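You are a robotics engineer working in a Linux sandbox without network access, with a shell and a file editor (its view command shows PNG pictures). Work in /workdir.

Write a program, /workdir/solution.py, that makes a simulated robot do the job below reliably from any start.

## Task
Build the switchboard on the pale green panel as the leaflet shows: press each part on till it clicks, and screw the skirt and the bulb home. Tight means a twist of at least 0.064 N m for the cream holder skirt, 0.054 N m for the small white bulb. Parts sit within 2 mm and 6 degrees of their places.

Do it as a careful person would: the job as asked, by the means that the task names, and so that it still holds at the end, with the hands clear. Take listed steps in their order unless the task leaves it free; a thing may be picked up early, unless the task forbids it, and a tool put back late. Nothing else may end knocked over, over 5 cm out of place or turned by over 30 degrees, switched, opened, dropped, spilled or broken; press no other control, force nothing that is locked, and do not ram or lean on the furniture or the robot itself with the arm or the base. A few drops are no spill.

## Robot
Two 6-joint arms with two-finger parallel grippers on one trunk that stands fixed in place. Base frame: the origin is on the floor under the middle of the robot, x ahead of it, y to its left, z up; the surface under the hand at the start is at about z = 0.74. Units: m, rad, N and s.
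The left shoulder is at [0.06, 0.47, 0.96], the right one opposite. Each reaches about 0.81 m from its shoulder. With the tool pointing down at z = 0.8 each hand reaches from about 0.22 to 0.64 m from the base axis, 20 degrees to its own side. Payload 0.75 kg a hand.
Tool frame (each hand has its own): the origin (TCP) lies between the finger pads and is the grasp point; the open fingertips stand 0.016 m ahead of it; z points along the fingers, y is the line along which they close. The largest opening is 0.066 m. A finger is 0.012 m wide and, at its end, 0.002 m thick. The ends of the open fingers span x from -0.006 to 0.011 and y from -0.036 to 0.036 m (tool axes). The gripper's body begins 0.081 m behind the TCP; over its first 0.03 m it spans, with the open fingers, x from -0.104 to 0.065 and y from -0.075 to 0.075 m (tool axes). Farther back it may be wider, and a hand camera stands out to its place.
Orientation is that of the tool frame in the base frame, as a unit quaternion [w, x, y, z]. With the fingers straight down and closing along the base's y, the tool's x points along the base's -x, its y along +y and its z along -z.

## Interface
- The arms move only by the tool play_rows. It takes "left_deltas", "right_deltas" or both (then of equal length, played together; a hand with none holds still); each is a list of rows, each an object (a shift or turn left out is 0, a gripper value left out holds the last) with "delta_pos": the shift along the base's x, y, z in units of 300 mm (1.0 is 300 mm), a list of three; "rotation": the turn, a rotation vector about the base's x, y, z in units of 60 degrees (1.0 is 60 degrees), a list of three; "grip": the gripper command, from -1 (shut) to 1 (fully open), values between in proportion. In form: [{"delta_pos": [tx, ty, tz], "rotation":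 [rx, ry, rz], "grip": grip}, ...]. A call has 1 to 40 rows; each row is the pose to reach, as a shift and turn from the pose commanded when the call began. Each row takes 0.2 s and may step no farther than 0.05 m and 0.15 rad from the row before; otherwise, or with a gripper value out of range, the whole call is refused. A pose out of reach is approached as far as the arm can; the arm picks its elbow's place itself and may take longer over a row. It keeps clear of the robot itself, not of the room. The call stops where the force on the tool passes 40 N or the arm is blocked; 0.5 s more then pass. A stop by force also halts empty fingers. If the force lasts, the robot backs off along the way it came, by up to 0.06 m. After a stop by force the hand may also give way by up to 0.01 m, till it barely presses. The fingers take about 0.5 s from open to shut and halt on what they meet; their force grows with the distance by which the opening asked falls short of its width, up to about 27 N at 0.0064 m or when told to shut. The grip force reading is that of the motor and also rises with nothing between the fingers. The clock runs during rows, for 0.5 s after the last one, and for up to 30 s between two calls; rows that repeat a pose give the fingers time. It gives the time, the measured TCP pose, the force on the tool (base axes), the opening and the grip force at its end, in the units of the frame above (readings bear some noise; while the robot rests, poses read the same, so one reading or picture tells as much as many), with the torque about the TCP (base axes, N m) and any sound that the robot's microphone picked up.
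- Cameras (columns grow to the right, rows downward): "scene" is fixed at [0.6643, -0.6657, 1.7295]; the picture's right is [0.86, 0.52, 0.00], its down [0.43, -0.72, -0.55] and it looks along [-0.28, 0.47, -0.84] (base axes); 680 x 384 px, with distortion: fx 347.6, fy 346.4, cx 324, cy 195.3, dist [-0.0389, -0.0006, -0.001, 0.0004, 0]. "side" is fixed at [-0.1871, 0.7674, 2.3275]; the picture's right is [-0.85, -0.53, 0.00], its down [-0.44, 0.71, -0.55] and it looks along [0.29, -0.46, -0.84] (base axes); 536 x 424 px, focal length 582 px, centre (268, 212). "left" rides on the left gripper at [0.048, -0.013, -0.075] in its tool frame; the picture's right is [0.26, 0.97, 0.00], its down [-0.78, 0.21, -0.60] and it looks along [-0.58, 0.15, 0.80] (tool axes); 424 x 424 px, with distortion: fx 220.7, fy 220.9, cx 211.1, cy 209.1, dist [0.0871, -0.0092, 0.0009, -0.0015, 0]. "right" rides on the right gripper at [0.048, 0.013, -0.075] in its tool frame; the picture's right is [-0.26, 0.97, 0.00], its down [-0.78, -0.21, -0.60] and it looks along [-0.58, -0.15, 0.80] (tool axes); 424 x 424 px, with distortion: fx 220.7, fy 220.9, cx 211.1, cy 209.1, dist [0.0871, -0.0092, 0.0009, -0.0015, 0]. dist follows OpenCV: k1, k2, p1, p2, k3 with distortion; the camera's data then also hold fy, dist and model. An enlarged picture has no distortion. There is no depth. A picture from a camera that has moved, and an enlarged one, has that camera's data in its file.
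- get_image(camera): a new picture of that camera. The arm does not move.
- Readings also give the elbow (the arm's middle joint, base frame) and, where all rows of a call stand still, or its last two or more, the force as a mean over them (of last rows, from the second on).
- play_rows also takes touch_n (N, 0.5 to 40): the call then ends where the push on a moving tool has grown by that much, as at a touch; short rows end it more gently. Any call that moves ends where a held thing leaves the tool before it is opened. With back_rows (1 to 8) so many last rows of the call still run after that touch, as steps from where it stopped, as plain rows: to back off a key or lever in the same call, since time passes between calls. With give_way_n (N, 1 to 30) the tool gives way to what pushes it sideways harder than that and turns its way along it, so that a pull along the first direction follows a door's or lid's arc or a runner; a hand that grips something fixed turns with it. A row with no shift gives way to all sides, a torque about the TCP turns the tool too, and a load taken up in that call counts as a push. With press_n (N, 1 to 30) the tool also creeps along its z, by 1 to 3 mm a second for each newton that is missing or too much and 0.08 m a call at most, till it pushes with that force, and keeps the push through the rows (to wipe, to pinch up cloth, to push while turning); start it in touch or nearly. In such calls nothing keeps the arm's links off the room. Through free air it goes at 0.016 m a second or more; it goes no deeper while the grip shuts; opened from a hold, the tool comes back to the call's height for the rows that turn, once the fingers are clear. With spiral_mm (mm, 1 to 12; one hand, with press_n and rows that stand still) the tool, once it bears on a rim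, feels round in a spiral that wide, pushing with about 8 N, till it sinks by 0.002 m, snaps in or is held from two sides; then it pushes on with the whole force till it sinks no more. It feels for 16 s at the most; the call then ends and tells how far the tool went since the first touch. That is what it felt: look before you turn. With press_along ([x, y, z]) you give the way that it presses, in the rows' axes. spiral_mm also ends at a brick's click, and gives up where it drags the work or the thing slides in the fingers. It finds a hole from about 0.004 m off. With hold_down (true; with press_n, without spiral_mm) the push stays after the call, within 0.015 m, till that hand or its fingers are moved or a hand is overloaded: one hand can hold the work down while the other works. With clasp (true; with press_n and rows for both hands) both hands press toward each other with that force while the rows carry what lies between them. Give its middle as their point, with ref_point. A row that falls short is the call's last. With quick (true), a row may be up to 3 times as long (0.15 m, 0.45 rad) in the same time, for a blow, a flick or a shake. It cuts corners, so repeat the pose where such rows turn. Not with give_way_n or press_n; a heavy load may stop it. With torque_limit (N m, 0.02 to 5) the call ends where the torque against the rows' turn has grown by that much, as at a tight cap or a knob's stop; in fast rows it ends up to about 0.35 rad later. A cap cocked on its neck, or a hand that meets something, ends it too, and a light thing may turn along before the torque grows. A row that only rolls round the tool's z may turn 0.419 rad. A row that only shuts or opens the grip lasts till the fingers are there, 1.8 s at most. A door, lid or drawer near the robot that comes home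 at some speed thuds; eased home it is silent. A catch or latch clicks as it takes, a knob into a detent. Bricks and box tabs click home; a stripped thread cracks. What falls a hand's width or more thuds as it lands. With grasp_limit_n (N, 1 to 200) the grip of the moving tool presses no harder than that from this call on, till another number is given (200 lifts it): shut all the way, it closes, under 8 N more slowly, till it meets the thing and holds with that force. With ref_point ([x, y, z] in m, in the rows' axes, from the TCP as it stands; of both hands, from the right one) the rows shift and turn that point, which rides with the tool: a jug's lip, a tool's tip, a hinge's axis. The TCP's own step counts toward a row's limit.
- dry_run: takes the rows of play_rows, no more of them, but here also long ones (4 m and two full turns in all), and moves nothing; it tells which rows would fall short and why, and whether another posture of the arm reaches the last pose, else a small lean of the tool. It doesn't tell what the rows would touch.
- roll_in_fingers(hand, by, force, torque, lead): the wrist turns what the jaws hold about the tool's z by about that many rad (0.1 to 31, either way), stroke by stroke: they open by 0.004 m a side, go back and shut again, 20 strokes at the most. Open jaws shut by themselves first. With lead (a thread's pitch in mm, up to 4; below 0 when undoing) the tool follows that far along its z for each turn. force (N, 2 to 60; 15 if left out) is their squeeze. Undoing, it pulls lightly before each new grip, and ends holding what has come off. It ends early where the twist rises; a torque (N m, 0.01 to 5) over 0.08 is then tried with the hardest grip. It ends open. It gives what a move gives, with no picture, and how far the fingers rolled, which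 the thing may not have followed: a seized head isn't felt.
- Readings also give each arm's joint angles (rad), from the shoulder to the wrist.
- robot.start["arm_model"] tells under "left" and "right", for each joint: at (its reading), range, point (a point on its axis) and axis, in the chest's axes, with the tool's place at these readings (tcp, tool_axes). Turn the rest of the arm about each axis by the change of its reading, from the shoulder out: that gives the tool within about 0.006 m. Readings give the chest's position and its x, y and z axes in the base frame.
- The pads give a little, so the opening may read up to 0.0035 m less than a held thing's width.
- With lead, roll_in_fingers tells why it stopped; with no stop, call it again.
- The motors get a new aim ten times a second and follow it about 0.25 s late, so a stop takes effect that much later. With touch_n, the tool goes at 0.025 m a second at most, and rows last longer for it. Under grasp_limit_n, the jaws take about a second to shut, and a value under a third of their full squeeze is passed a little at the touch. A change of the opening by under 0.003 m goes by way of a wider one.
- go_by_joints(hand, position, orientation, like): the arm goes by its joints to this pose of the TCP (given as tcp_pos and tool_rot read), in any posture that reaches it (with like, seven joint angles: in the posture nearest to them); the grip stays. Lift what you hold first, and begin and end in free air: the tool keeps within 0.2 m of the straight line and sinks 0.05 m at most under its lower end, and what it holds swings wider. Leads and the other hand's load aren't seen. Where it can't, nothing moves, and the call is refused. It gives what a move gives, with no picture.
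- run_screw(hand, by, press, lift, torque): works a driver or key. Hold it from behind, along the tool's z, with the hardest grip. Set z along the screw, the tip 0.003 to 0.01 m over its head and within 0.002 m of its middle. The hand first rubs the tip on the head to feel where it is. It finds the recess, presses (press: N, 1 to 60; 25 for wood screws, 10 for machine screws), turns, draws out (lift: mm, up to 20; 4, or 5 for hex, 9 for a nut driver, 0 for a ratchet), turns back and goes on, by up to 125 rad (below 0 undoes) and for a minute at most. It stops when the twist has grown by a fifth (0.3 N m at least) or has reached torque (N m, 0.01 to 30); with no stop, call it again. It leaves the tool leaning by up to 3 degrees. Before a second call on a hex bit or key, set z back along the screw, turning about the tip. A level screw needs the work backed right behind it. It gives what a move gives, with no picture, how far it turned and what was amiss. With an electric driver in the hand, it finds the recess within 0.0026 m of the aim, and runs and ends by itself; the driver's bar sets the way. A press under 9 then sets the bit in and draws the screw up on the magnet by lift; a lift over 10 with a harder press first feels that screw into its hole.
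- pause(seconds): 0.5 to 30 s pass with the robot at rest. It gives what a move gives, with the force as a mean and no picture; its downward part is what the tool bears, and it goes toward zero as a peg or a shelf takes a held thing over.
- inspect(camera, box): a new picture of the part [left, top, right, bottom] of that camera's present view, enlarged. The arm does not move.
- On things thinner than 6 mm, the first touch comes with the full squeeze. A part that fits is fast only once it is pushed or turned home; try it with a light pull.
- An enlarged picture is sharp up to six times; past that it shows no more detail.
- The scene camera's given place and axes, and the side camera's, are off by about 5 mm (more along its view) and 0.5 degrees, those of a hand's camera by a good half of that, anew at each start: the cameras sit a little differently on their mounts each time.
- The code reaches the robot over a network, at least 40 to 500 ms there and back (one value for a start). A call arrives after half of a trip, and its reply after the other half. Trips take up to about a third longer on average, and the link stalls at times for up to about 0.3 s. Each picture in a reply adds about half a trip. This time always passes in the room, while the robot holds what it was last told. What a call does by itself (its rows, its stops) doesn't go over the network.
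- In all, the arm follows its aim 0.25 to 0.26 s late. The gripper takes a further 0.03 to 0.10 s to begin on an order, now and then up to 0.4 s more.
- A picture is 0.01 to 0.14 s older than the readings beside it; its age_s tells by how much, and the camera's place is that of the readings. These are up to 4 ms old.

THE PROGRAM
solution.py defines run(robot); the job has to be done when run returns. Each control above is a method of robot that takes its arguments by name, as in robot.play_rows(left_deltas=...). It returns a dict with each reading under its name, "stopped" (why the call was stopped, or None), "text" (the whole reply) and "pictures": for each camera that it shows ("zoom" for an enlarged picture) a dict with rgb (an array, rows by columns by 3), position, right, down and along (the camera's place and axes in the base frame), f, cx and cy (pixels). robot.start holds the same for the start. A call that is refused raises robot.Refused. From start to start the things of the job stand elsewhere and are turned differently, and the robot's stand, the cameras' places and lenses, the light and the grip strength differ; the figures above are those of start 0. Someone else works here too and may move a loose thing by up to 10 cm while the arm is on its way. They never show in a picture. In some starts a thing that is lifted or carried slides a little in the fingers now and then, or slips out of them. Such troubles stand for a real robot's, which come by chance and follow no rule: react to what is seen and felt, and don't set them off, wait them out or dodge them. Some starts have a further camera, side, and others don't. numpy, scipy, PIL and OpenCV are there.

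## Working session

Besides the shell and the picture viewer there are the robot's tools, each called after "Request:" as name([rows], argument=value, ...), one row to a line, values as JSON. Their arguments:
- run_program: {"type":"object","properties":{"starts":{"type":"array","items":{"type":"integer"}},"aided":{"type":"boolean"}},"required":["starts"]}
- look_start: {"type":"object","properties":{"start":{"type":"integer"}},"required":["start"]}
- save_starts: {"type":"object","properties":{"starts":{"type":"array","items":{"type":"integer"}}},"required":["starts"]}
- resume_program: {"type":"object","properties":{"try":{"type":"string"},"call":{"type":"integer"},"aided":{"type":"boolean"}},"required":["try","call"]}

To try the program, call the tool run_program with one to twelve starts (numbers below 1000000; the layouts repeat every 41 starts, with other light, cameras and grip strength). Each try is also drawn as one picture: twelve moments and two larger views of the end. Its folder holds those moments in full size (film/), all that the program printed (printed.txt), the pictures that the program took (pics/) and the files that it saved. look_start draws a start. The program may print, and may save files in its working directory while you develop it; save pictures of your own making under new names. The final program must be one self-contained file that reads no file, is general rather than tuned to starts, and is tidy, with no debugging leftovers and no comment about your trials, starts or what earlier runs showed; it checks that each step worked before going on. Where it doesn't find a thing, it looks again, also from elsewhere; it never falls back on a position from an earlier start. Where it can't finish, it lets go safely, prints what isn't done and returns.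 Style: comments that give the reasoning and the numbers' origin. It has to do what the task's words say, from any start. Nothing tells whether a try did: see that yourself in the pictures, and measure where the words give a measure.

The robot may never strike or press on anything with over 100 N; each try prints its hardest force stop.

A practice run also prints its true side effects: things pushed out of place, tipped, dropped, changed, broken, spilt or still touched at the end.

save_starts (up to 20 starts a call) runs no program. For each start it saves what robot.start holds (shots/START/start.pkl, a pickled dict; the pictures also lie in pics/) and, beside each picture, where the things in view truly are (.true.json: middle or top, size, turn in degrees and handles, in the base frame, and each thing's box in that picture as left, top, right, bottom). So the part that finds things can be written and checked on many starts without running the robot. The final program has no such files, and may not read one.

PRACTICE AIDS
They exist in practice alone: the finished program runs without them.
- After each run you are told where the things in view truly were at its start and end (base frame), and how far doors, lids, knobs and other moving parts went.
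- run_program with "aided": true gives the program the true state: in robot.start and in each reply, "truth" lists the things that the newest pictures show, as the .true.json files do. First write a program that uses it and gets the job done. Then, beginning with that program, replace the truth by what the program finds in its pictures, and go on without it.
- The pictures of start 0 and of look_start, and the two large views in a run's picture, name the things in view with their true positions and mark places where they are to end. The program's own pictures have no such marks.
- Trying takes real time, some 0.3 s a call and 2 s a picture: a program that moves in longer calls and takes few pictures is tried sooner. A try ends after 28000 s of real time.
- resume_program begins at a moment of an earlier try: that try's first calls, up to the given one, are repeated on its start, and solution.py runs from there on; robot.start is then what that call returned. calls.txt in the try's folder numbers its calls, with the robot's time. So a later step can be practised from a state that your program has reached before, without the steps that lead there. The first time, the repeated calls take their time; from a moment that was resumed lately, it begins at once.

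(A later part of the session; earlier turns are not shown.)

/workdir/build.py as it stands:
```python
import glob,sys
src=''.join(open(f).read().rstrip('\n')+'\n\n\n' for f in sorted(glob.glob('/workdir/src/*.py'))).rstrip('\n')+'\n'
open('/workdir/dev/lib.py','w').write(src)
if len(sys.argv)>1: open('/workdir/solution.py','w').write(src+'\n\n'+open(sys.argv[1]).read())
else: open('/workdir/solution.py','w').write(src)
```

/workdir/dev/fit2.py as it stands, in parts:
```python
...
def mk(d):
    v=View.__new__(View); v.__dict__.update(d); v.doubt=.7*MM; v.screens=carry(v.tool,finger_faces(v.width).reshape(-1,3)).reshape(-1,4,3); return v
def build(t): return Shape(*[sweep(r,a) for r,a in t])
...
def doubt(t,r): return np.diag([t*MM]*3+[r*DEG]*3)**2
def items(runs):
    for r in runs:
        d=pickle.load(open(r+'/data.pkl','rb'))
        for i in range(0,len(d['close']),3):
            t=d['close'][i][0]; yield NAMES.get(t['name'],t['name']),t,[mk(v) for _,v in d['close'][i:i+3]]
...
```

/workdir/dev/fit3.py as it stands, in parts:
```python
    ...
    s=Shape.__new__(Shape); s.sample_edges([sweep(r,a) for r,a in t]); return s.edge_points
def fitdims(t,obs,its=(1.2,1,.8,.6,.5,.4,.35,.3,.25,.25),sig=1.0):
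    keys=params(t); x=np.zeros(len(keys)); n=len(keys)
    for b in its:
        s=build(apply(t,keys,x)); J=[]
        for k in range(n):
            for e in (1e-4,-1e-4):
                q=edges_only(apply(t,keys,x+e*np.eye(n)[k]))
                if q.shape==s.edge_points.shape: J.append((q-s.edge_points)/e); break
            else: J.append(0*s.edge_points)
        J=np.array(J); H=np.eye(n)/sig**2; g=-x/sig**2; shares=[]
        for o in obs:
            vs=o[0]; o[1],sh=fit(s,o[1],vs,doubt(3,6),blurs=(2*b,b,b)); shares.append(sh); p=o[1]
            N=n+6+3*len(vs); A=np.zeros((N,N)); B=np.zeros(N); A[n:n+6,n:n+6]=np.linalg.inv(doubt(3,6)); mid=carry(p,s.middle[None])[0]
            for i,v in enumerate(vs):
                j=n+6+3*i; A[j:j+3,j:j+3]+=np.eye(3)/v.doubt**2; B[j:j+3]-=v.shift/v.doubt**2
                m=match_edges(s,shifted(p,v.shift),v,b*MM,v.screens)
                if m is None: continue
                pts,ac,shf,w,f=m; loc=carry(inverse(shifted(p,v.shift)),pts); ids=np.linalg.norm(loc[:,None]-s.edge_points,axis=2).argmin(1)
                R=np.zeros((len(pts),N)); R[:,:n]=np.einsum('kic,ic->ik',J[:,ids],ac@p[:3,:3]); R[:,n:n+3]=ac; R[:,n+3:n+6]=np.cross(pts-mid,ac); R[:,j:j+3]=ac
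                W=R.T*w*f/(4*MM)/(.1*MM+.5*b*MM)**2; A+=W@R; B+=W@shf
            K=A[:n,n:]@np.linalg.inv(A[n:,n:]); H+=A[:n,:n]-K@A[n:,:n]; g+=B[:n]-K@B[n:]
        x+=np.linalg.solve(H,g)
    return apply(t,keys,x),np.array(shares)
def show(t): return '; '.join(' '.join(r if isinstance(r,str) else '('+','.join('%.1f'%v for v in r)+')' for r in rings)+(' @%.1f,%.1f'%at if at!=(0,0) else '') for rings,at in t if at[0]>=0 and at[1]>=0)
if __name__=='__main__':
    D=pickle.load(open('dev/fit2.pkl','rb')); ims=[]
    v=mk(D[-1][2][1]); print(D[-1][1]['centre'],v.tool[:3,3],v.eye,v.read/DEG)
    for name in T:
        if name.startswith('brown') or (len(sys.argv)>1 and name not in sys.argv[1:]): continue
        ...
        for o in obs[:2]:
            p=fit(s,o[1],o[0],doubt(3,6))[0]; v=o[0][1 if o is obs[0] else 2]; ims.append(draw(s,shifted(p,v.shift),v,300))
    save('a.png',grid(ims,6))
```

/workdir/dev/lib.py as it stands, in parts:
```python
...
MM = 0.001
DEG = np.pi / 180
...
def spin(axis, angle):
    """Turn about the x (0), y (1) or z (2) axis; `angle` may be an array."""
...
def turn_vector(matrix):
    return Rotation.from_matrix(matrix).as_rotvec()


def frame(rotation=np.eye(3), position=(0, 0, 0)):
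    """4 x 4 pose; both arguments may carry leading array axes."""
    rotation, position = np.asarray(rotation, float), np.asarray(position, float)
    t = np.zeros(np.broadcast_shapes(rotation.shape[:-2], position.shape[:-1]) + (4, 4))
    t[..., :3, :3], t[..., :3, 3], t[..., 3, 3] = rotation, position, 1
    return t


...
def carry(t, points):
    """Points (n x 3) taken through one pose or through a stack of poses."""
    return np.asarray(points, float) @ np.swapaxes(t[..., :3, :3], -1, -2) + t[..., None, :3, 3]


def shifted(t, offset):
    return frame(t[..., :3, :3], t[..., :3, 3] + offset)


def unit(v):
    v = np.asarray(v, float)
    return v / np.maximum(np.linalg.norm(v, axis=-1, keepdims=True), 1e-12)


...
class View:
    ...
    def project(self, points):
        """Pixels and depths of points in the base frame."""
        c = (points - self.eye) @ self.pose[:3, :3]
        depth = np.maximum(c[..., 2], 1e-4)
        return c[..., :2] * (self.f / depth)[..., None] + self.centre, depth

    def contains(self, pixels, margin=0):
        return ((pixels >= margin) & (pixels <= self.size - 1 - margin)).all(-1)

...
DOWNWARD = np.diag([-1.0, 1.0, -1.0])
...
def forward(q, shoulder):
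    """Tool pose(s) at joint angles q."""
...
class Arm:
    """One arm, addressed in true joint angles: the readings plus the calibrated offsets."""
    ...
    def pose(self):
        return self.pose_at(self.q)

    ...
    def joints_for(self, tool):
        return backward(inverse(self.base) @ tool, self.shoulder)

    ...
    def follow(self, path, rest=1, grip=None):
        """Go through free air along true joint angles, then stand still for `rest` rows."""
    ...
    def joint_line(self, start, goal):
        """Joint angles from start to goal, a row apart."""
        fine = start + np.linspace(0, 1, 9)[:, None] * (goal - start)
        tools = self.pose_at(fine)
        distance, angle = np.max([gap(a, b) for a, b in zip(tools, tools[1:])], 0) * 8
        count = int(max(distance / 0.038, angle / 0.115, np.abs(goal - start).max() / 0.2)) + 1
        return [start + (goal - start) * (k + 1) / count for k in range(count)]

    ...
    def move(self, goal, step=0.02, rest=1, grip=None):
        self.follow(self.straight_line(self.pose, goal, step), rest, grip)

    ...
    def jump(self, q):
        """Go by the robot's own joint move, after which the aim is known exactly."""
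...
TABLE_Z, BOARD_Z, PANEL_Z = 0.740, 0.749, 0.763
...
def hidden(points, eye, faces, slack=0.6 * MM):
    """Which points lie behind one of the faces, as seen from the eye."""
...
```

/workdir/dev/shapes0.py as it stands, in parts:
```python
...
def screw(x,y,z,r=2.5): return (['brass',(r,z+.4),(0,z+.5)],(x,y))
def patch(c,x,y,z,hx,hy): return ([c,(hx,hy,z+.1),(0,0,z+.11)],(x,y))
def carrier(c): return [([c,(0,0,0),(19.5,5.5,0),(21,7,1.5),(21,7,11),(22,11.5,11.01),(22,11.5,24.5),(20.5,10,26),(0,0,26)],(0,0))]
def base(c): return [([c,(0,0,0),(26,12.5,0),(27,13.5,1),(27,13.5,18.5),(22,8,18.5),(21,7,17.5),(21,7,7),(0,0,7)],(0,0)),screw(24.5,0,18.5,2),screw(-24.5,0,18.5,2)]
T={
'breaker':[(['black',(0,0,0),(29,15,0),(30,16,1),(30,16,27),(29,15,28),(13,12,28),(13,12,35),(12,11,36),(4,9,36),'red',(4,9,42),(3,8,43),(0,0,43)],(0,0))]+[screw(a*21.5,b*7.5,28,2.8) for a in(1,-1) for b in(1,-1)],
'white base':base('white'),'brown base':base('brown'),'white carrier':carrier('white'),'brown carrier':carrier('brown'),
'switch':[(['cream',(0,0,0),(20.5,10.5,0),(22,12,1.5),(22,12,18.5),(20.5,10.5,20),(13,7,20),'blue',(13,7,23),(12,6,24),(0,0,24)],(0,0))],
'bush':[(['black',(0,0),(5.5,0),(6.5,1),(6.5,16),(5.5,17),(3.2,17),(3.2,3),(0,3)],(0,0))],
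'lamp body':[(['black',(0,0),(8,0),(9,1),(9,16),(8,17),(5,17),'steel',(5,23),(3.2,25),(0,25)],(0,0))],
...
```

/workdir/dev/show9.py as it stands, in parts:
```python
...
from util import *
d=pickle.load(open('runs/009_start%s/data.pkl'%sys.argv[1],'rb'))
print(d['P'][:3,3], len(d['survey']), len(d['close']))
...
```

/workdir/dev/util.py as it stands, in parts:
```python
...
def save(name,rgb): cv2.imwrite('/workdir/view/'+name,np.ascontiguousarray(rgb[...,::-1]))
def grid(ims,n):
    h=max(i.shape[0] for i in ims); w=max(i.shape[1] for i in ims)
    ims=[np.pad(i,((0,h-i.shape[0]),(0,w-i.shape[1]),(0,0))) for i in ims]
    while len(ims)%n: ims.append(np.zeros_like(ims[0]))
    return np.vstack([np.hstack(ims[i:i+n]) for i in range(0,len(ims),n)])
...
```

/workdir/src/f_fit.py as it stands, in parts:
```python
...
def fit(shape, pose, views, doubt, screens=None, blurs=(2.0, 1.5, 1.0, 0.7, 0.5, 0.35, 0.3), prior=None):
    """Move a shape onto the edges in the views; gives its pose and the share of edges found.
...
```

View /workdir/view/a.png

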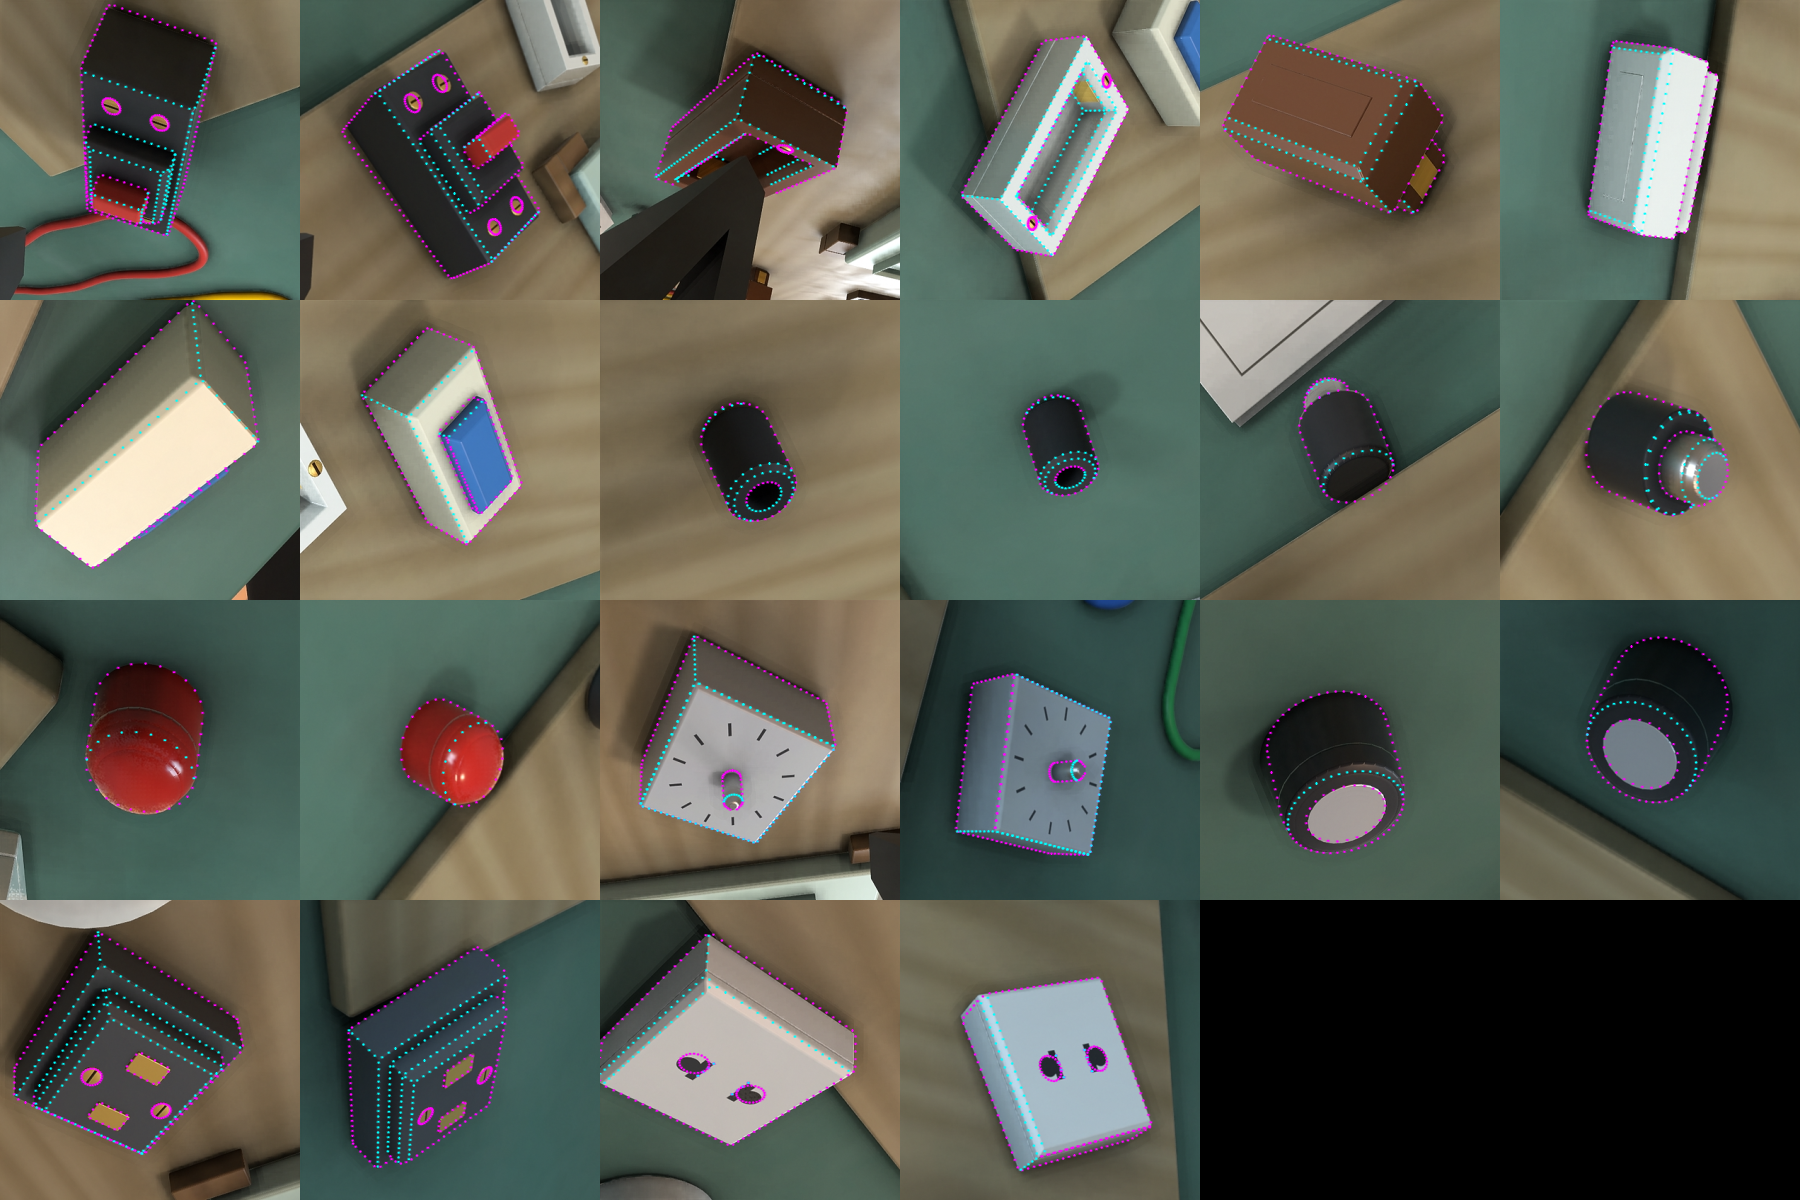

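```bash
cd /workdir
cat > dev/m_probe.py <<'E'
def run(robot):
    np.set_printoptions(precision=2,suppress=True,linewidth=200)
    A={h:Arm(robot,h) for h in('left','right')}
    for h,a in A.items(): a.jump(a.joints_for(frame(spin(2,a.side*.3)@DOWNWARD,[.30,a.side*.55,1.0])))
    a=A['left']; log=open('log.txt','w')
    def dry(goal):
        o=forward(a.aim,a.shoulder); rows=[]
        r=robot.dry_run(left_deltas=[{"delta_pos":((goal[:3,3]-o[:3,3])/.3).tolist(),"rotation":(turn_vector(goal[:3,:3]@o[:3,:3].T)/(60*DEG)).tolist()}])
        return r
    a.follow(a.joint_line(a.q,a.joints_for(frame(DOWNWARD,[.32,.1,.9]))))
    r=dry(frame(DOWNWARD,[.30,.1,.88])); print({k:v for k,v in r.items() if k!='pictures'})
    for z in(.78,.82,.86,.9):
        for x in(.26,.23,.2,.17,.14):
            r=dry(frame(DOWNWARD,[x,.1,z])); print(x,z,r['text'][:260],file=log)
    a.follow(a.joint_line(a.q,a.joints_for(frame(DOWNWARD,[.32,.47,.9]))))
    for z in(.78,.84,.9):
        for x in(.29,.26,.23,.2):
            r=dry(frame(DOWNWARD,[x,.47,z])); print('own',x,z,r['text'][:260],file=log)
    a.follow(a.joint_line(a.q,a.joints_for(frame(DOWNWARD,[.30,.15,.84]))))
    a.move(frame(DOWNWARD,[.15,.15,.84])); print(a.reply['text'],a.pose[:3,3],(a.read-a.aim)/DEG,{k:v for k,v in a.reply.items() if k not in('pictures','text') and 'left' not in k and 'right' not in k})
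    a.move(frame(DOWNWARD,[.30,.15,.86])); print(a.reply['text'][:200],a.pose[:3,3],(a.read-a.aim)/DEG)
E
python3 build.py dev/m_probe.py
python3 - <<'E'
import sys; sys.path.insert(0,'/workdir/dev')
from fit2 import *
D=pickle.load(open('/workdir/dev/fit2.pkl','rb'))
n,t,vs,p=D[4]; vs=[mk(v) for v in vs]; s=build(T[n]); p=fit(s,p,vs[:2],doubt(3,6))[0]; v=vs[0]; p=shifted(p,v.shift)
sg=np.sign(p[2,1]); g=np.stack(np.meshgrid(np.arange(-26,26,.0625),np.arange(28,-4,-.0625)),-1)
X=carry(p,np.stack([g[...,0],np.full(g.shape[:2],12*sg),g[...,1]],-1).reshape(-1,3)*MM); u=v.project(X)[0].reshape(*g.shape).astype(np.float32)
im=cv2.remap(v.rgb,u,None,cv2.INTER_CUBIC); im[::32,::32]=(255,0,0); im[::160,:]=im[::160,:]//2; im[:,16::160]//=2
n,t,vs,p=D[10]; v=mk(vs[0]); n2,t,vs,p=D[11]; w=mk(vs[2])
save('a.png',grid([im,cv2.resize(v.rgb,(512,512)),cv2.resize(w.rgb,(512,512))],3)[:,:])
E
```

```text
(no output)
```

Request:
run_program(starts=[0])

```text
start 0: the program ran to its end; ended at 28 s after 40 calls; force stops 0; side effects: none; picture: runs/010_start0/film.png
truly, at the start (base frame, m): black circuit breaker middle [0.453, 0.325, 0.761], turned 171.0 degrees; white fuse base middle [0.517, 0.093, 0.758], turned 111.0 degrees; white fuse carrier middle [0.558, 0.234, 0.762], turned 137.0 degrees; brown fuse base middle [0.626, 0.149, 0.755], turned 118.0 degrees; brown fuse carrier middle [0.521, 0.173, 0.762], turned 170.0 degrees; cream light switch middle [0.618, -0.129, 0.758], turned 110.0 degrees; cream light switch middle [0.323, 0.069, 0.761], turned -112.0 degrees; cream light switch middle [0.43, 0.037, 0.761], turned 161.0 degrees; rubber cable bush middle [0.292, 0.309, 0.748], turned 177.0 degrees; rubber cable bush middle [0.385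, 0.263, 0.748], turned 73.0 degrees; pilot lamp body middle [0.637, 0.074, 0.752], turned -161.0 degrees; red lamp lens middle [0.42, 0.266, 0.748], turned -18.0 degrees; grey fan regulator middle [0.301, -0.304, 0.763], turned -82.0 degrees; black regulator knob middle [0.497, -0.379, 0.757], turned -52.0 degrees; outlet contact base middle [0.369, -0.514, 0.759], turned -109.0 degrees; white outlet cover middle [0.498, -0.55, 0.755], turned -111.0 degrees
truly, at the end (base frame, m): black circuit breaker middle [0.453, 0.325, 0.761], turned 171.0 degrees; white fuse base middle [0.517, 0.093, 0.758], turned 111.0 degrees; white fuse carrier middle [0.558, 0.234, 0.762], turned 137.0 degrees; brown fuse base middle [0.626, 0.149, 0.755], turned 118.0 degrees; brown fuse carrier middle [0.521, 0.173, 0.762], turned 170.0 degrees; cream light switch middle [0.618, -0.129, 0.758], turned 110.0 degrees; cream light switch middle [0.323, 0.069, 0.761], turned -112.0 degrees; cream light switch middle [0.43, 0.037, 0.761], turned 161.0 degrees; rubber cable bush middle [0.292, 0.309, 0.748], turned 177.0 degrees; rubber cable bush middle [0.385, 0.263, 0.748], turned 73.0 degrees; pilot lamp body middle [0.637, 0.074, 0.752], turned -161.0 degrees; red lamp lens middle [0.42, 0.266, 0.748], turned -18.0 degrees; grey fan regulator middle [0.301, -0.304, 0.763], turned -82.0 degrees; black regulator knob middle [0.497, -0.379, 0.757], turned -52.0 degrees; outlet contact base middle [0.369, -0.514, 0.759], turned -109.0 degrees; white outlet cover middle [0.498, -0.55, 0.755], turned -111.0 degrees
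{'stopped': None, 'text': 'every row is in reach', 'every row is in reach': ''}
time: 25.6
left_tcp_pos: [0.1886, 0.1514, 0.8364]
left_tool_rot: [-0.003, -0.004, 1.0, 0.005]
left_ft_force: [6.0, -14.4, -4.5]
left_wrist_torque: [0.32, 0.08, -0.11]
left_width: 0.0658
left_finger_force: 0.1
left_joint angles: [1.185, 0.227, 0.0, 2.087, 0.005, 0.841, 1.189]
left_elbow: [0.1061, 0.3536, 1.2401]
left hand out of reach, approached as far as the arm can: row 7 (row 7: the arm would meet the robot's body; short by 0.021 m and 0.0 rad)
right_tcp_pos: [0.2994, -0.5493, 0.9943]
right_tool_rot: [-0.012, 0.15, 0.989, 0.001]
right_ft_force: [4.7, -1.4, -0.1]
right_wrist_torque: [0.07, 0.06, -0.03]
right_width: 0.0659
right_finger_force: 0.0
right_joint angles: [-0.318, -0.309, 0.0, 2.115, -0.002, 1.361, -0.017]
right_elbow: [0.0252, -0.457, 1.2631]
left joints allow a turn about the tool's z of: [0.0, 0.0]
chest position: [0.0001, 0.0, 0.96]
chest axes: [[1.0, 0.0, 0.0], [0.0, 1.0, 0.0], [0.0, 0.0, 1.0]] [0.19 0.15 0.84] [ 6.62  4.02 -2.9   0.54  1.09  6.21] {'stopped': None, 'time': 25.6, 'chest position': [0.0001, 0.0, 0.96], 'chest axes': [[1.0, 0.0, 0.0], [0.0, 1.0, 0.0], [0.0, 0.0, 1.0]]}
time: 27.8
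left_tcp_pos: [0.3052, 0.1341, 0.8633]
left_tool_rot: [0.003, 0.003, 1.0, -0.003]
left_ft_force: [-8.8, 11.7, -0.6]
left_wrist_torque: [-0.22, -0.27, 0.0]
left_width: 0.0658
left_finger_for [0.31 0.13 0.86] [ 4.61  3.36 -4.64  0.13  1.77  4.47]
```

```bash
cd /workdir && cut -c1-150 runs/010_start0/log.txt
```

```text
0.26 0.78 every row is in reach
0.23 0.78 every row is in reach
0.2 0.78 left hand would fall short: row 1 (row 1: the arm would meet the robot's body; short by 0.008 m and 0.0 rad; no clear posture reaches the las
0.17 0.78 left hand would fall short: row 1 (row 1: the arm would meet the robot's body; short by 0.035 m and 0.0 rad; no clear posture reaches the la
0.14 0.78 left hand would fall short: row 1 (row 1: the arm would meet the robot's body; short by 0.064 m and 0.0 rad; no clear posture reaches the la
0.26 0.82 every row is in reach
0.23 0.82 every row is in reach
0.2 0.82 every row is in reach
0.17 0.82 left hand would fall short: row 1 (row 1: the arm would meet the robot's body; short by 0.024 m and 0.0 rad; no clear posture reaches the la
0.14 0.82 left hand would fall short: row 1 (row 1: the arm would meet the robot's body; short by 0.054 m and 0.0 rad; no clear posture reaches the la
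0.26 0.86 every row is in reach
0.23 0.86 every row is in reach
0.2 0.86 every row is in reach
0.17 0.86 every row is in reach
0.14 0.86 every row is in reach
0.26 0.9 every row is in reach
0.23 0.9 every row is in reach
0.2 0.9 every row is in reach
0.17 0.9 every row is in reach
0.14 0.9 every row is in reach
own 0.29 0.78 every row is in reach
own 0.26 0.78 every row is in reach
own 0.23 0.78 left hand would fall short: row 1 (row 1: the arm would meet the robot's body; short by 0.004 m and 0.0 rad; no clear posture reaches th
own 0.2 0.78 left hand would fall short: row 1 (row 1: the arm would meet the robot's body; short by 0.037 m and 0.0 rad; no clear posture reaches the
own 0.29 0.84 every row is in reach
own 0.26 0.84 every row is in reach
own 0.23 0.84 every row is in reach
own 0.2 0.84 every row is in reach
own 0.29 0.9 every row is in reach
own 0.26 0.9 every row is in reach
own 0.23 0.9 every row is in reach
own 0.2 0.9 every row is in reach
```

View /workdir/view/a.png

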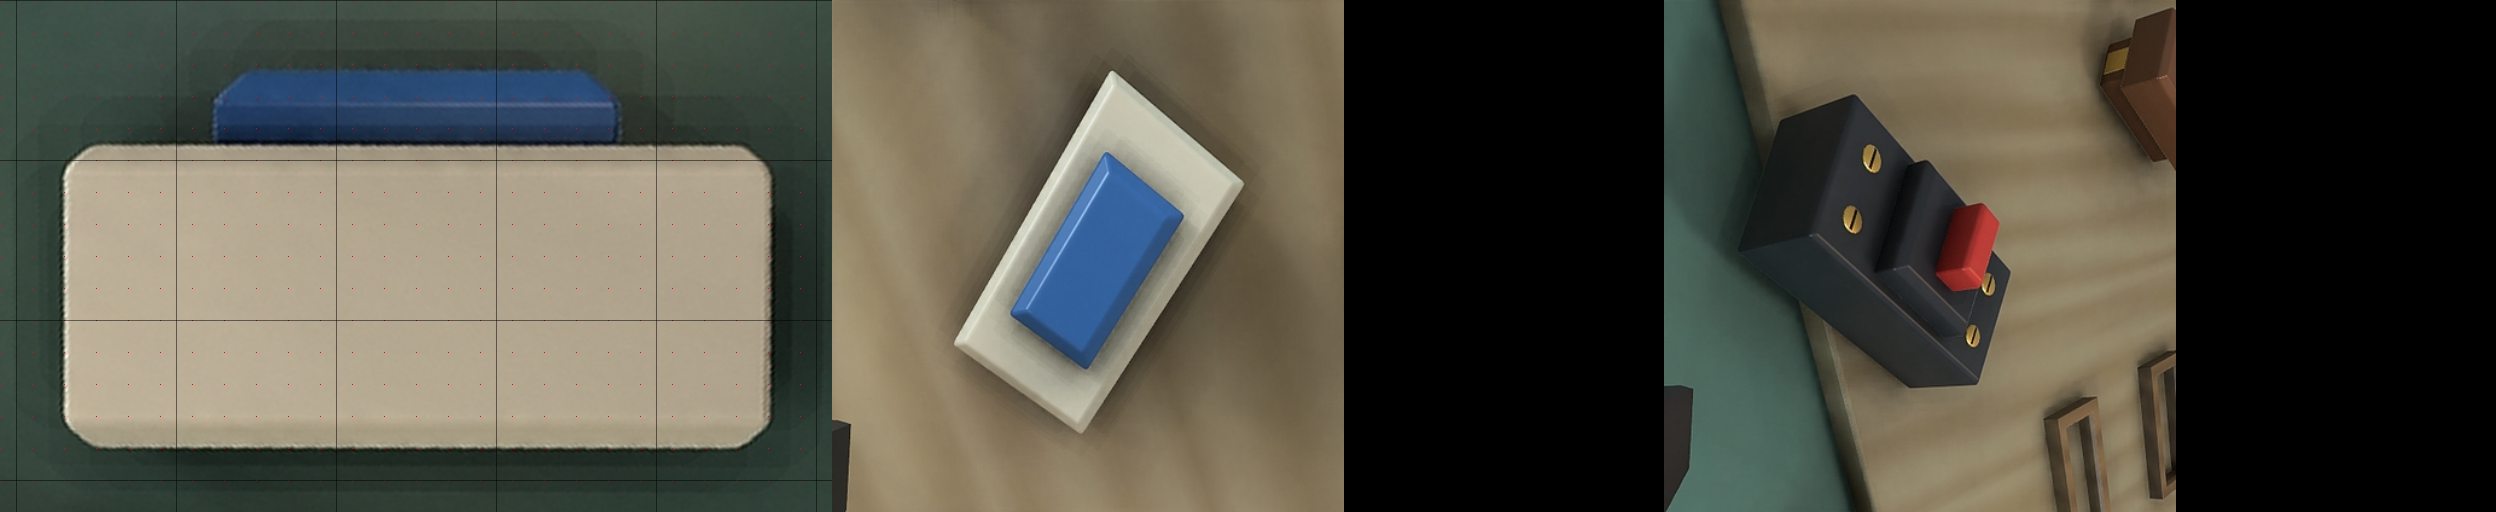

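```bash
cd /workdir
python3 - <<'E'
s=open('/workdir/dev/shapes0.py').read()
a=s.index('def carrier'); b=s.index('NAMES=')
s=s[:a]+'''def carrier(c): return [([c,(0,0,0),(18.7,5,0),(20.7,7,2),(20.7,7,11),(21.9,11.4,11.01),(21.9,11.4,24),(19.9,9.4,26),(0,0,26)],(0,0))]
def base(c): return [([c,(0,0,0),(24.9,11.4,0),(26.9,13.4,2),(26.9,13.4,19),(22.9,9.2,19),(20.9,7.2,17),(20.9,7.2,8),(0,0,8)],(0,0)),screw(24.9,0,19,1.8),screw(-24.9,0,19,1.8)]
T={
'breaker':[(['black',(0,0,0),(27.9,13.9,0),(29.9,15.9,2),(29.9,15.9,25),(28,14,27),(13,13,27),(13,13,33),(11,11,35),(4,8,35),'red',(4,8,41),(2.5,6.5,43),(0,0,43)],(0,0))]+[screw(a*22,b*7,27,2.6) for a in(1,-1) for b in(1,-1)],
'white base':base('white'),'brown base':base('brown'),'white carrier':carrier('white'),'brown carrier':carrier('brown'),
'switch':[(['cream',(0,0,0),(19.9,9.9,0),(21.9,11.9,2),(21.9,11.9,17),(19.9,9.9,19),(13,7,19),'blue',(13,7,22),(11,5,24),(0,0,24)],(0,0))],
'bush':[(['black',(0,0),(4.9,0),(6.9,2),(6.9,16),(5.9,17),(3.5,17),(3.5,3),(0,3)],(0,0))],
'lamp body':[(['black',(0,0),(6.9,0),(8.9,2),(8.9,16),(8,17),(5.6,17),'steel',(5.6,23),(3.6,25),(0,25)],(0,0))],
'lens':[(['red',(0,8),(5.8,8),(5.8,0),(9,0),(9,11),(8,14),(5,16.3),(0,17)],(0,0))],
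'regulator':[(['grey',(0,0,0),(20.9,20.9,0),(22.9,22.9,2),(22.9,22.9,20),(21,21,22),(0,0,22)],(0,0)),(['steel',(3,22),(3,32),(1,34),(0,34)],(0,0))],
'knob':[(['black',(0,11),(3.3,11),(3.3,0),(12,0),(12,14),(10,16),(7.5,16),'steel',(0,16)],(0,0))],
'outlet base':[(['black',(0,0,0),(19.9,19.9,0),(21.9,21.9,2),(21.9,21.9,12),(21,21,13),(17.9,17.9,13),(17.9,17.9,18),(15.9,15.9,20),(0,0,20)],(0,0)),patch('brass',0,9,20,5,3),patch('brass',0,-9,20,5,3),screw(11,0,20),screw(-11,0,20)],
'cover':[(['white',(0,0,7),(18,18,7),(18,18,2),(20,20,0),(22,22,0),(22,22,10.5),(20.5,20.5,12),(0,0,12)],(0,0)),patch('black',0,6.35,12,4,.9),patch('black',0,-6.35,12,4,.9),(['black',(2.5,12.1),(0,12.11)],(0,9.5)),(['black',(2.5,12.1),(0,12.11)],(0,-9.5))],
'holder':[(['white',(0,0),(23,0),(25,2),(25,14),(24,15),(15,15),'brass',(15,38),(13.5,38),(13.5,18),'black',(0,18)],(0,0))],
'skirt':[(['cream',(16,0),(20,0),(21,1),(21,27),(20,28),(16,28),(16,0)],(0,0))],
'bulb':[(['steel',(0,0),(8,0),(10,3),(10,18),'white',(11,19),(13,26),(20,41),(22.5,52.5),(20.8,61),(16,68.4),(8.6,73.3),(0,75)],(0,0))],
}
'''+s[b:]
open('/workdir/dev/shapes0.py','w').write(s)
s=open('/workdir/dev/fit3.py').read()
s=s.replace("its=(1.2,1,.8,.6,.5,.4,.35,.3,.25,.25),sig=1.0","its=(.6,.5,.4,.35,.3,.25,.2,.2),sig=.3")
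s=s.replace("    v=mk(D[-1][2][1]); print(D[-1][1]['centre'],v.tool[:3,3],v.eye,v.read/DEG)\n","")
s=s.replace("save('a.png',grid(ims,6))","save('a.png',grid(ims[::2],4))").replace(",v,300))",",v,424))")
open('/workdir/dev/fit3.py','w').write(s)
E
python3 dev/fit3.py; ls runs/007_start0/ runs/007_start0/pics | head -20; cat runs/007_start0/pics/062_zoom.json; sed -n 1,60p runs/007_start0/solution.py | tail -45
```

```text
breaker [0.71 0.52] black (0.0,0.0,0.0) (27.9,13.9,0.0) (29.6,15.7,2.0) (29.6,15.7,25.7) (28.7,14.7,26.6) (12.9,12.8,26.6) (12.9,12.8,32.7) (11.0,10.8,34.9) (3.6,7.9,34.9) red (3.6,7.9,41.2) (3.2,6.9,42.9) (0.0,0.0,42.9); brass (2.6,27.0) (0.0,27.5) @21.9,7.0
white base [0.76 0.83 0.83 0.8 ] white (0.0,0.0,0.0) (24.9,11.4,0.0) (26.9,13.4,2.1) (26.9,13.4,19.2) (22.8,9.2,19.2) (21.0,7.4,17.0) (21.0,7.4,7.7) (0.0,0.0,7.7); brass (1.8,19.6) (0.0,19.5) @24.8,0.0
white carrier [0.72 0.85 0.82 0.77] white (0.0,0.0,0.0) (18.6,5.0,0.0) (20.5,7.0,2.0) (20.5,7.0,11.1) (21.9,11.4,11.1) (21.9,11.4,23.9) (20.0,9.5,25.9) (0.0,0.0,25.9)
switch [0.78 0.83 0.84 0.78 0.85] cream (0.0,0.0,0.0) (20.5,10.2,0.0) (21.8,11.9,1.6) (21.8,11.9,17.4) (20.5,10.2,19.0) (12.8,6.9,19.0) blue (12.8,6.9,21.8) (11.0,4.8,23.9) (0.0,0.0,23.9)
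bush [0.88 0.84 0.83 0.88] black (0.0,0.0) (4.9,0.0) (7.0,1.6) (7.0,16.2) (6.0,17.2) (3.5,17.2) (3.5,3.0) (0.0,3.0)
lamp body [0.73 0.67] black (0.0,0.0) (7.1,0.0) (8.9,1.7) (8.9,16.0) (8.7,17.1) (5.6,17.1) steel (5.6,23.0) (3.8,25.1) (0.0,25.1)
lens [0.71 0.69] red (0.0,8.0) (5.8,8.0) (5.8,0.0) (9.0,0.0) (9.0,11.0) (8.5,13.9) (5.0,16.3) (0.0,17.0)
regulator [0.51 0.39] grey (0.0,0.0,0.0) (20.9,20.9,0.0) (22.6,22.6,1.6) (22.6,22.6,19.7) (21.8,22.1,22.8) (0.0,0.0,22.8); steel (2.9,22.8) (2.9,31.9) (1.0,34.0) (0.0,34.0)
knob [0.53 0.62] black (0.0,11.0) (3.3,11.0) (3.3,0.0) (11.8,0.0) (11.8,14.0) (10.3,17.1) (7.5,17.1) steel (0.0,17.1)
outlet base [0.79 0.69] black (0.0,0.0,0.0) (19.9,19.9,0.0) (21.8,21.8,1.7) (21.8,21.8,12.2) (21.6,21.7,13.1) (17.8,17.8,13.1) (17.8,17.8,17.9) (15.8,15.9,20.1) (0.0,0.0,20.1); brass (4.9,2.9,20.2) (0.0,0.0,20.2) @0.0,8.9; brass (2.5,20.5) (0.0,20.5) @10.9,0.0
cover [0.83 0.84] white (0.0,0.0,7.0) (18.0,18.0,7.0) (18.0,18.0,2.0) (20.0,20.0,0.0) (21.9,22.0,0.0) (21.9,22.0,10.4) (20.5,20.4,11.9) (0.0,0.0,11.9); black (4.0,1.1,12.0) (0.0,0.0,12.0) @0.0,6.4; black (2.7,12.0) (0.0,12.0) @0.0,9.4
runs/007_start0/:
calls.txt
film
film.png
pics
printed.txt
solution.py

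runs/007_start0/pics:
000_left.json
000_left.png
000_right.json
000_right.png
000_scene.json
000_scene.png
000_side.json
000_side.png
004_right.json
004_right.png
005_zoom.json
{"position": [0.2609, -0.6346, 0.8637], "right": [-0.046, 0.9857, 0.162], "down": [0.4309, -0.1267, 0.8934], "along": [0.9012, 0.1109, -0.4189], "f": 617.9, "cx": 180.5, "cy": 436.0, "age_s": 0.045}import sys; sys.path.insert(0,'/workdir/dev')
from kin0 import *
import pickle,time
def run(robot):
    log=[]
    A={h:Arm(robot,h) for h in ('left','right')}; X={h:camX(robot,h) for h in A}
    goq(A['left'],T_(DOWN@rz(0.5),[.3,.35,1.0]))
    a=A['right']
    goq(a,T_(ry(-.6)@DOWN,[.55,-.27,.9]))
    robot.get_image(camera='right')
    for P in ([.68,-.36,.79],[.68,-.27,.79]):
        log.append(('leaf',zoomat(robot,a,X['right'],np.array(P),.12)))
    things=[(t['name'],np.array(t['centre']),max(t['size'])) for t in robot.start['truth']]
    things+=[('holder',np.array([.365,-.605,.76]),.055),('skirt',np.array([.56,-.243,.762]),.045),('bulb',np.array([.265,-.415,.76]),.08)]
    for h in ('right','left'):
        a=A[h]
        for name,P,s in things:
            if (P[1]>0)!=(h=='left'): continue
            az=np.arctan2(P[1]+.47*SG[h],P[0]-.06)
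            for daz,el in ((0,.05),(.7,.8),(-.7,.8)):
                T=lookpose(h,X[h],P,az+daz,el)
                if T is None: print('none',name,daz); continue
                goq(a,T)
                log.append((name,zoomat(robot,a,X[h],P,s*1.3+.02),a.r,P))
        goq(a,T_(DOWN,[.3,-.4*SG[h],1.0]))
    pickle.dump(log,open('log.pkl','wb'))
```

```bash
cd /workdir && sed -i "s/(22.9,22.9,20),(21,21,22),(0,0,22)\],(0,0)),(\['steel',(3,22)/(22.9,22.9,22),(21,21,24),(0,0,24)],(0,0)),(['steel',(3,24)/" dev/shapes0.py && python3 dev/fit3.py regulator && cat > dev/mosaic.py <<'E'
from fit2 import *
def mosaic(d,z,xr=(-.2,.36),yr=(-.68,.56),res=.001,views=None):
    P=d['P']; xs=np.arange(xr[1],xr[0],-res); ys=np.arange(yr[1],yr[0],-res)
    X=np.stack(np.broadcast_arrays(xs[:,None],ys[None,:],z-PANEL_Z),-1); W=carry(P,X.reshape(-1,3))
    best=np.full(len(W),-9.); out=np.zeros((len(W),3),np.uint8)
    for v in views or d['survey']:
        v=mk(v); u,dep=v.project(W); ok=v.contains(u,2)&(dep>.05); sc=-unit(W-v.eye)[:,2]; ok&=sc>best
        ids=np.flatnonzero(ok); ids=ids[~hidden(W[ids],v.eye,v.screens)]
        out[ids]=v.rgb[np.round(u[ids,1]).astype(int),np.round(u[ids,0]).astype(int)]; best[ids]=sc[ids]
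    im=out.reshape(len(xs),len(ys),3)
    for i,x in enumerate(xs):
        if abs(x*20-round(x*20))<res*10: im[i,::4]=255; cv2.putText(im,'%d'%round(x*1e3),(2,i),0,.35,(255,255,0))
    for j,y in enumerate(ys):
        if abs(y*20-round(y*20))<res*10: im[::4,j]=255; cv2.putText(im,'%d'%round(y*1e3),(j,10),0,.35,(255,255,0))
    return im
if __name__=='__main__':
    save('a.png',np.vstack([mosaic(pickle.load(open('runs/009_start%s/data.pkl'%r,'rb')),BOARD_Z,res=.0008) for r in('20','36')]))
E
python3 dev/mosaic.py
python3 - <<'E'
import numpy as np,json,glob
P=np.load('/workdir/dev/panels.npy'); print(P.shape)
R=[]
for s in range(40):
    seen={}
    for f in glob.glob('/workdir/shots/%d/pics/*.true.json'%s):
        t=json.load(open(f)); t=t if isinstance(t,list) else t.get('things',t)
        for x in t: seen[(x['name'],*x['centre'])]=1
    for k in seen: R.append((k[1]-P[s][0],k[2]-P[s][1],s,k[0]))
a=np.array([r[:2] for r in R]); print(len(a),np.percentile(a,[0,1,5,50,95,99,100],axis=0).round(3))
for r in sorted(R,key=lambda r:-r[0])[:25]: print('%.3f %.3f'%r[:2],r[2:],end='; ')
E
```

```text
regulator [0.76 0.58] grey (0.0,0.0,0.0) (20.9,20.9,0.0) (22.7,22.7,2.1) (22.7,22.7,22.2) (21.7,22.2,23.5) (0.0,0.0,23.5); steel (3.0,23.5) (3.0,32.2) (1.0,34.0) (0.0,34.0)
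(40, 2)
640 [[-0.158 -0.618]
 [-0.135 -0.588]
 [-0.121 -0.505]
 [ 0.05   0.123]
 [ 0.222  0.376]
 [ 0.282  0.387]
 [ 0.316  0.4  ]]
0.316 0.253 (28, 'cream light switch'); 0.315 -0.417 (2, 'white outlet cover'); 0.314 0.137 (9, 'black circuit breaker'); 0.304 0.198 (37, 'rubber cable bush'); 0.292 0.264 (10, 'pilot lamp body'); 0.285 0.220 (12, 'cream light switch'); 0.282 0.141 (33, 'brown fuse carrier'); 0.282 0.175 (7, 'cream light switch'); 0.277 0.256 (16, 'white fuse base'); 0.276 -0.372 (29, 'black regulator knob'); 0.265 0.214 (9, 'cream light switch'); 0.263 0.214 (17, 'red lamp lens'); 0.254 0.257 (23, 'pilot lamp body'); 0.249 0.172 (1, 'white fuse base'); 0.249 0.250 (15, 'white fuse base'); 0.246 0.171 (3, 'pilot lamp body'); 0.245 0.220 (32, 'white fuse base'); 0.243 0.142 (0, 'pilot lamp body'); 0.237 0.141 (32, 'brown fuse base'); 0.232 0.217 (0, 'brown fuse base'); 0.231 0.216 (20, 'rubber cable bush'); 0.231 0.257 (35, 'white fuse carrier'); 0.229 0.120 (17, 'cream light switch'); 0.227 0.360 (12, 'pilot lamp body'); 0.226 0.101 (33, 'white fuse base'); 
```

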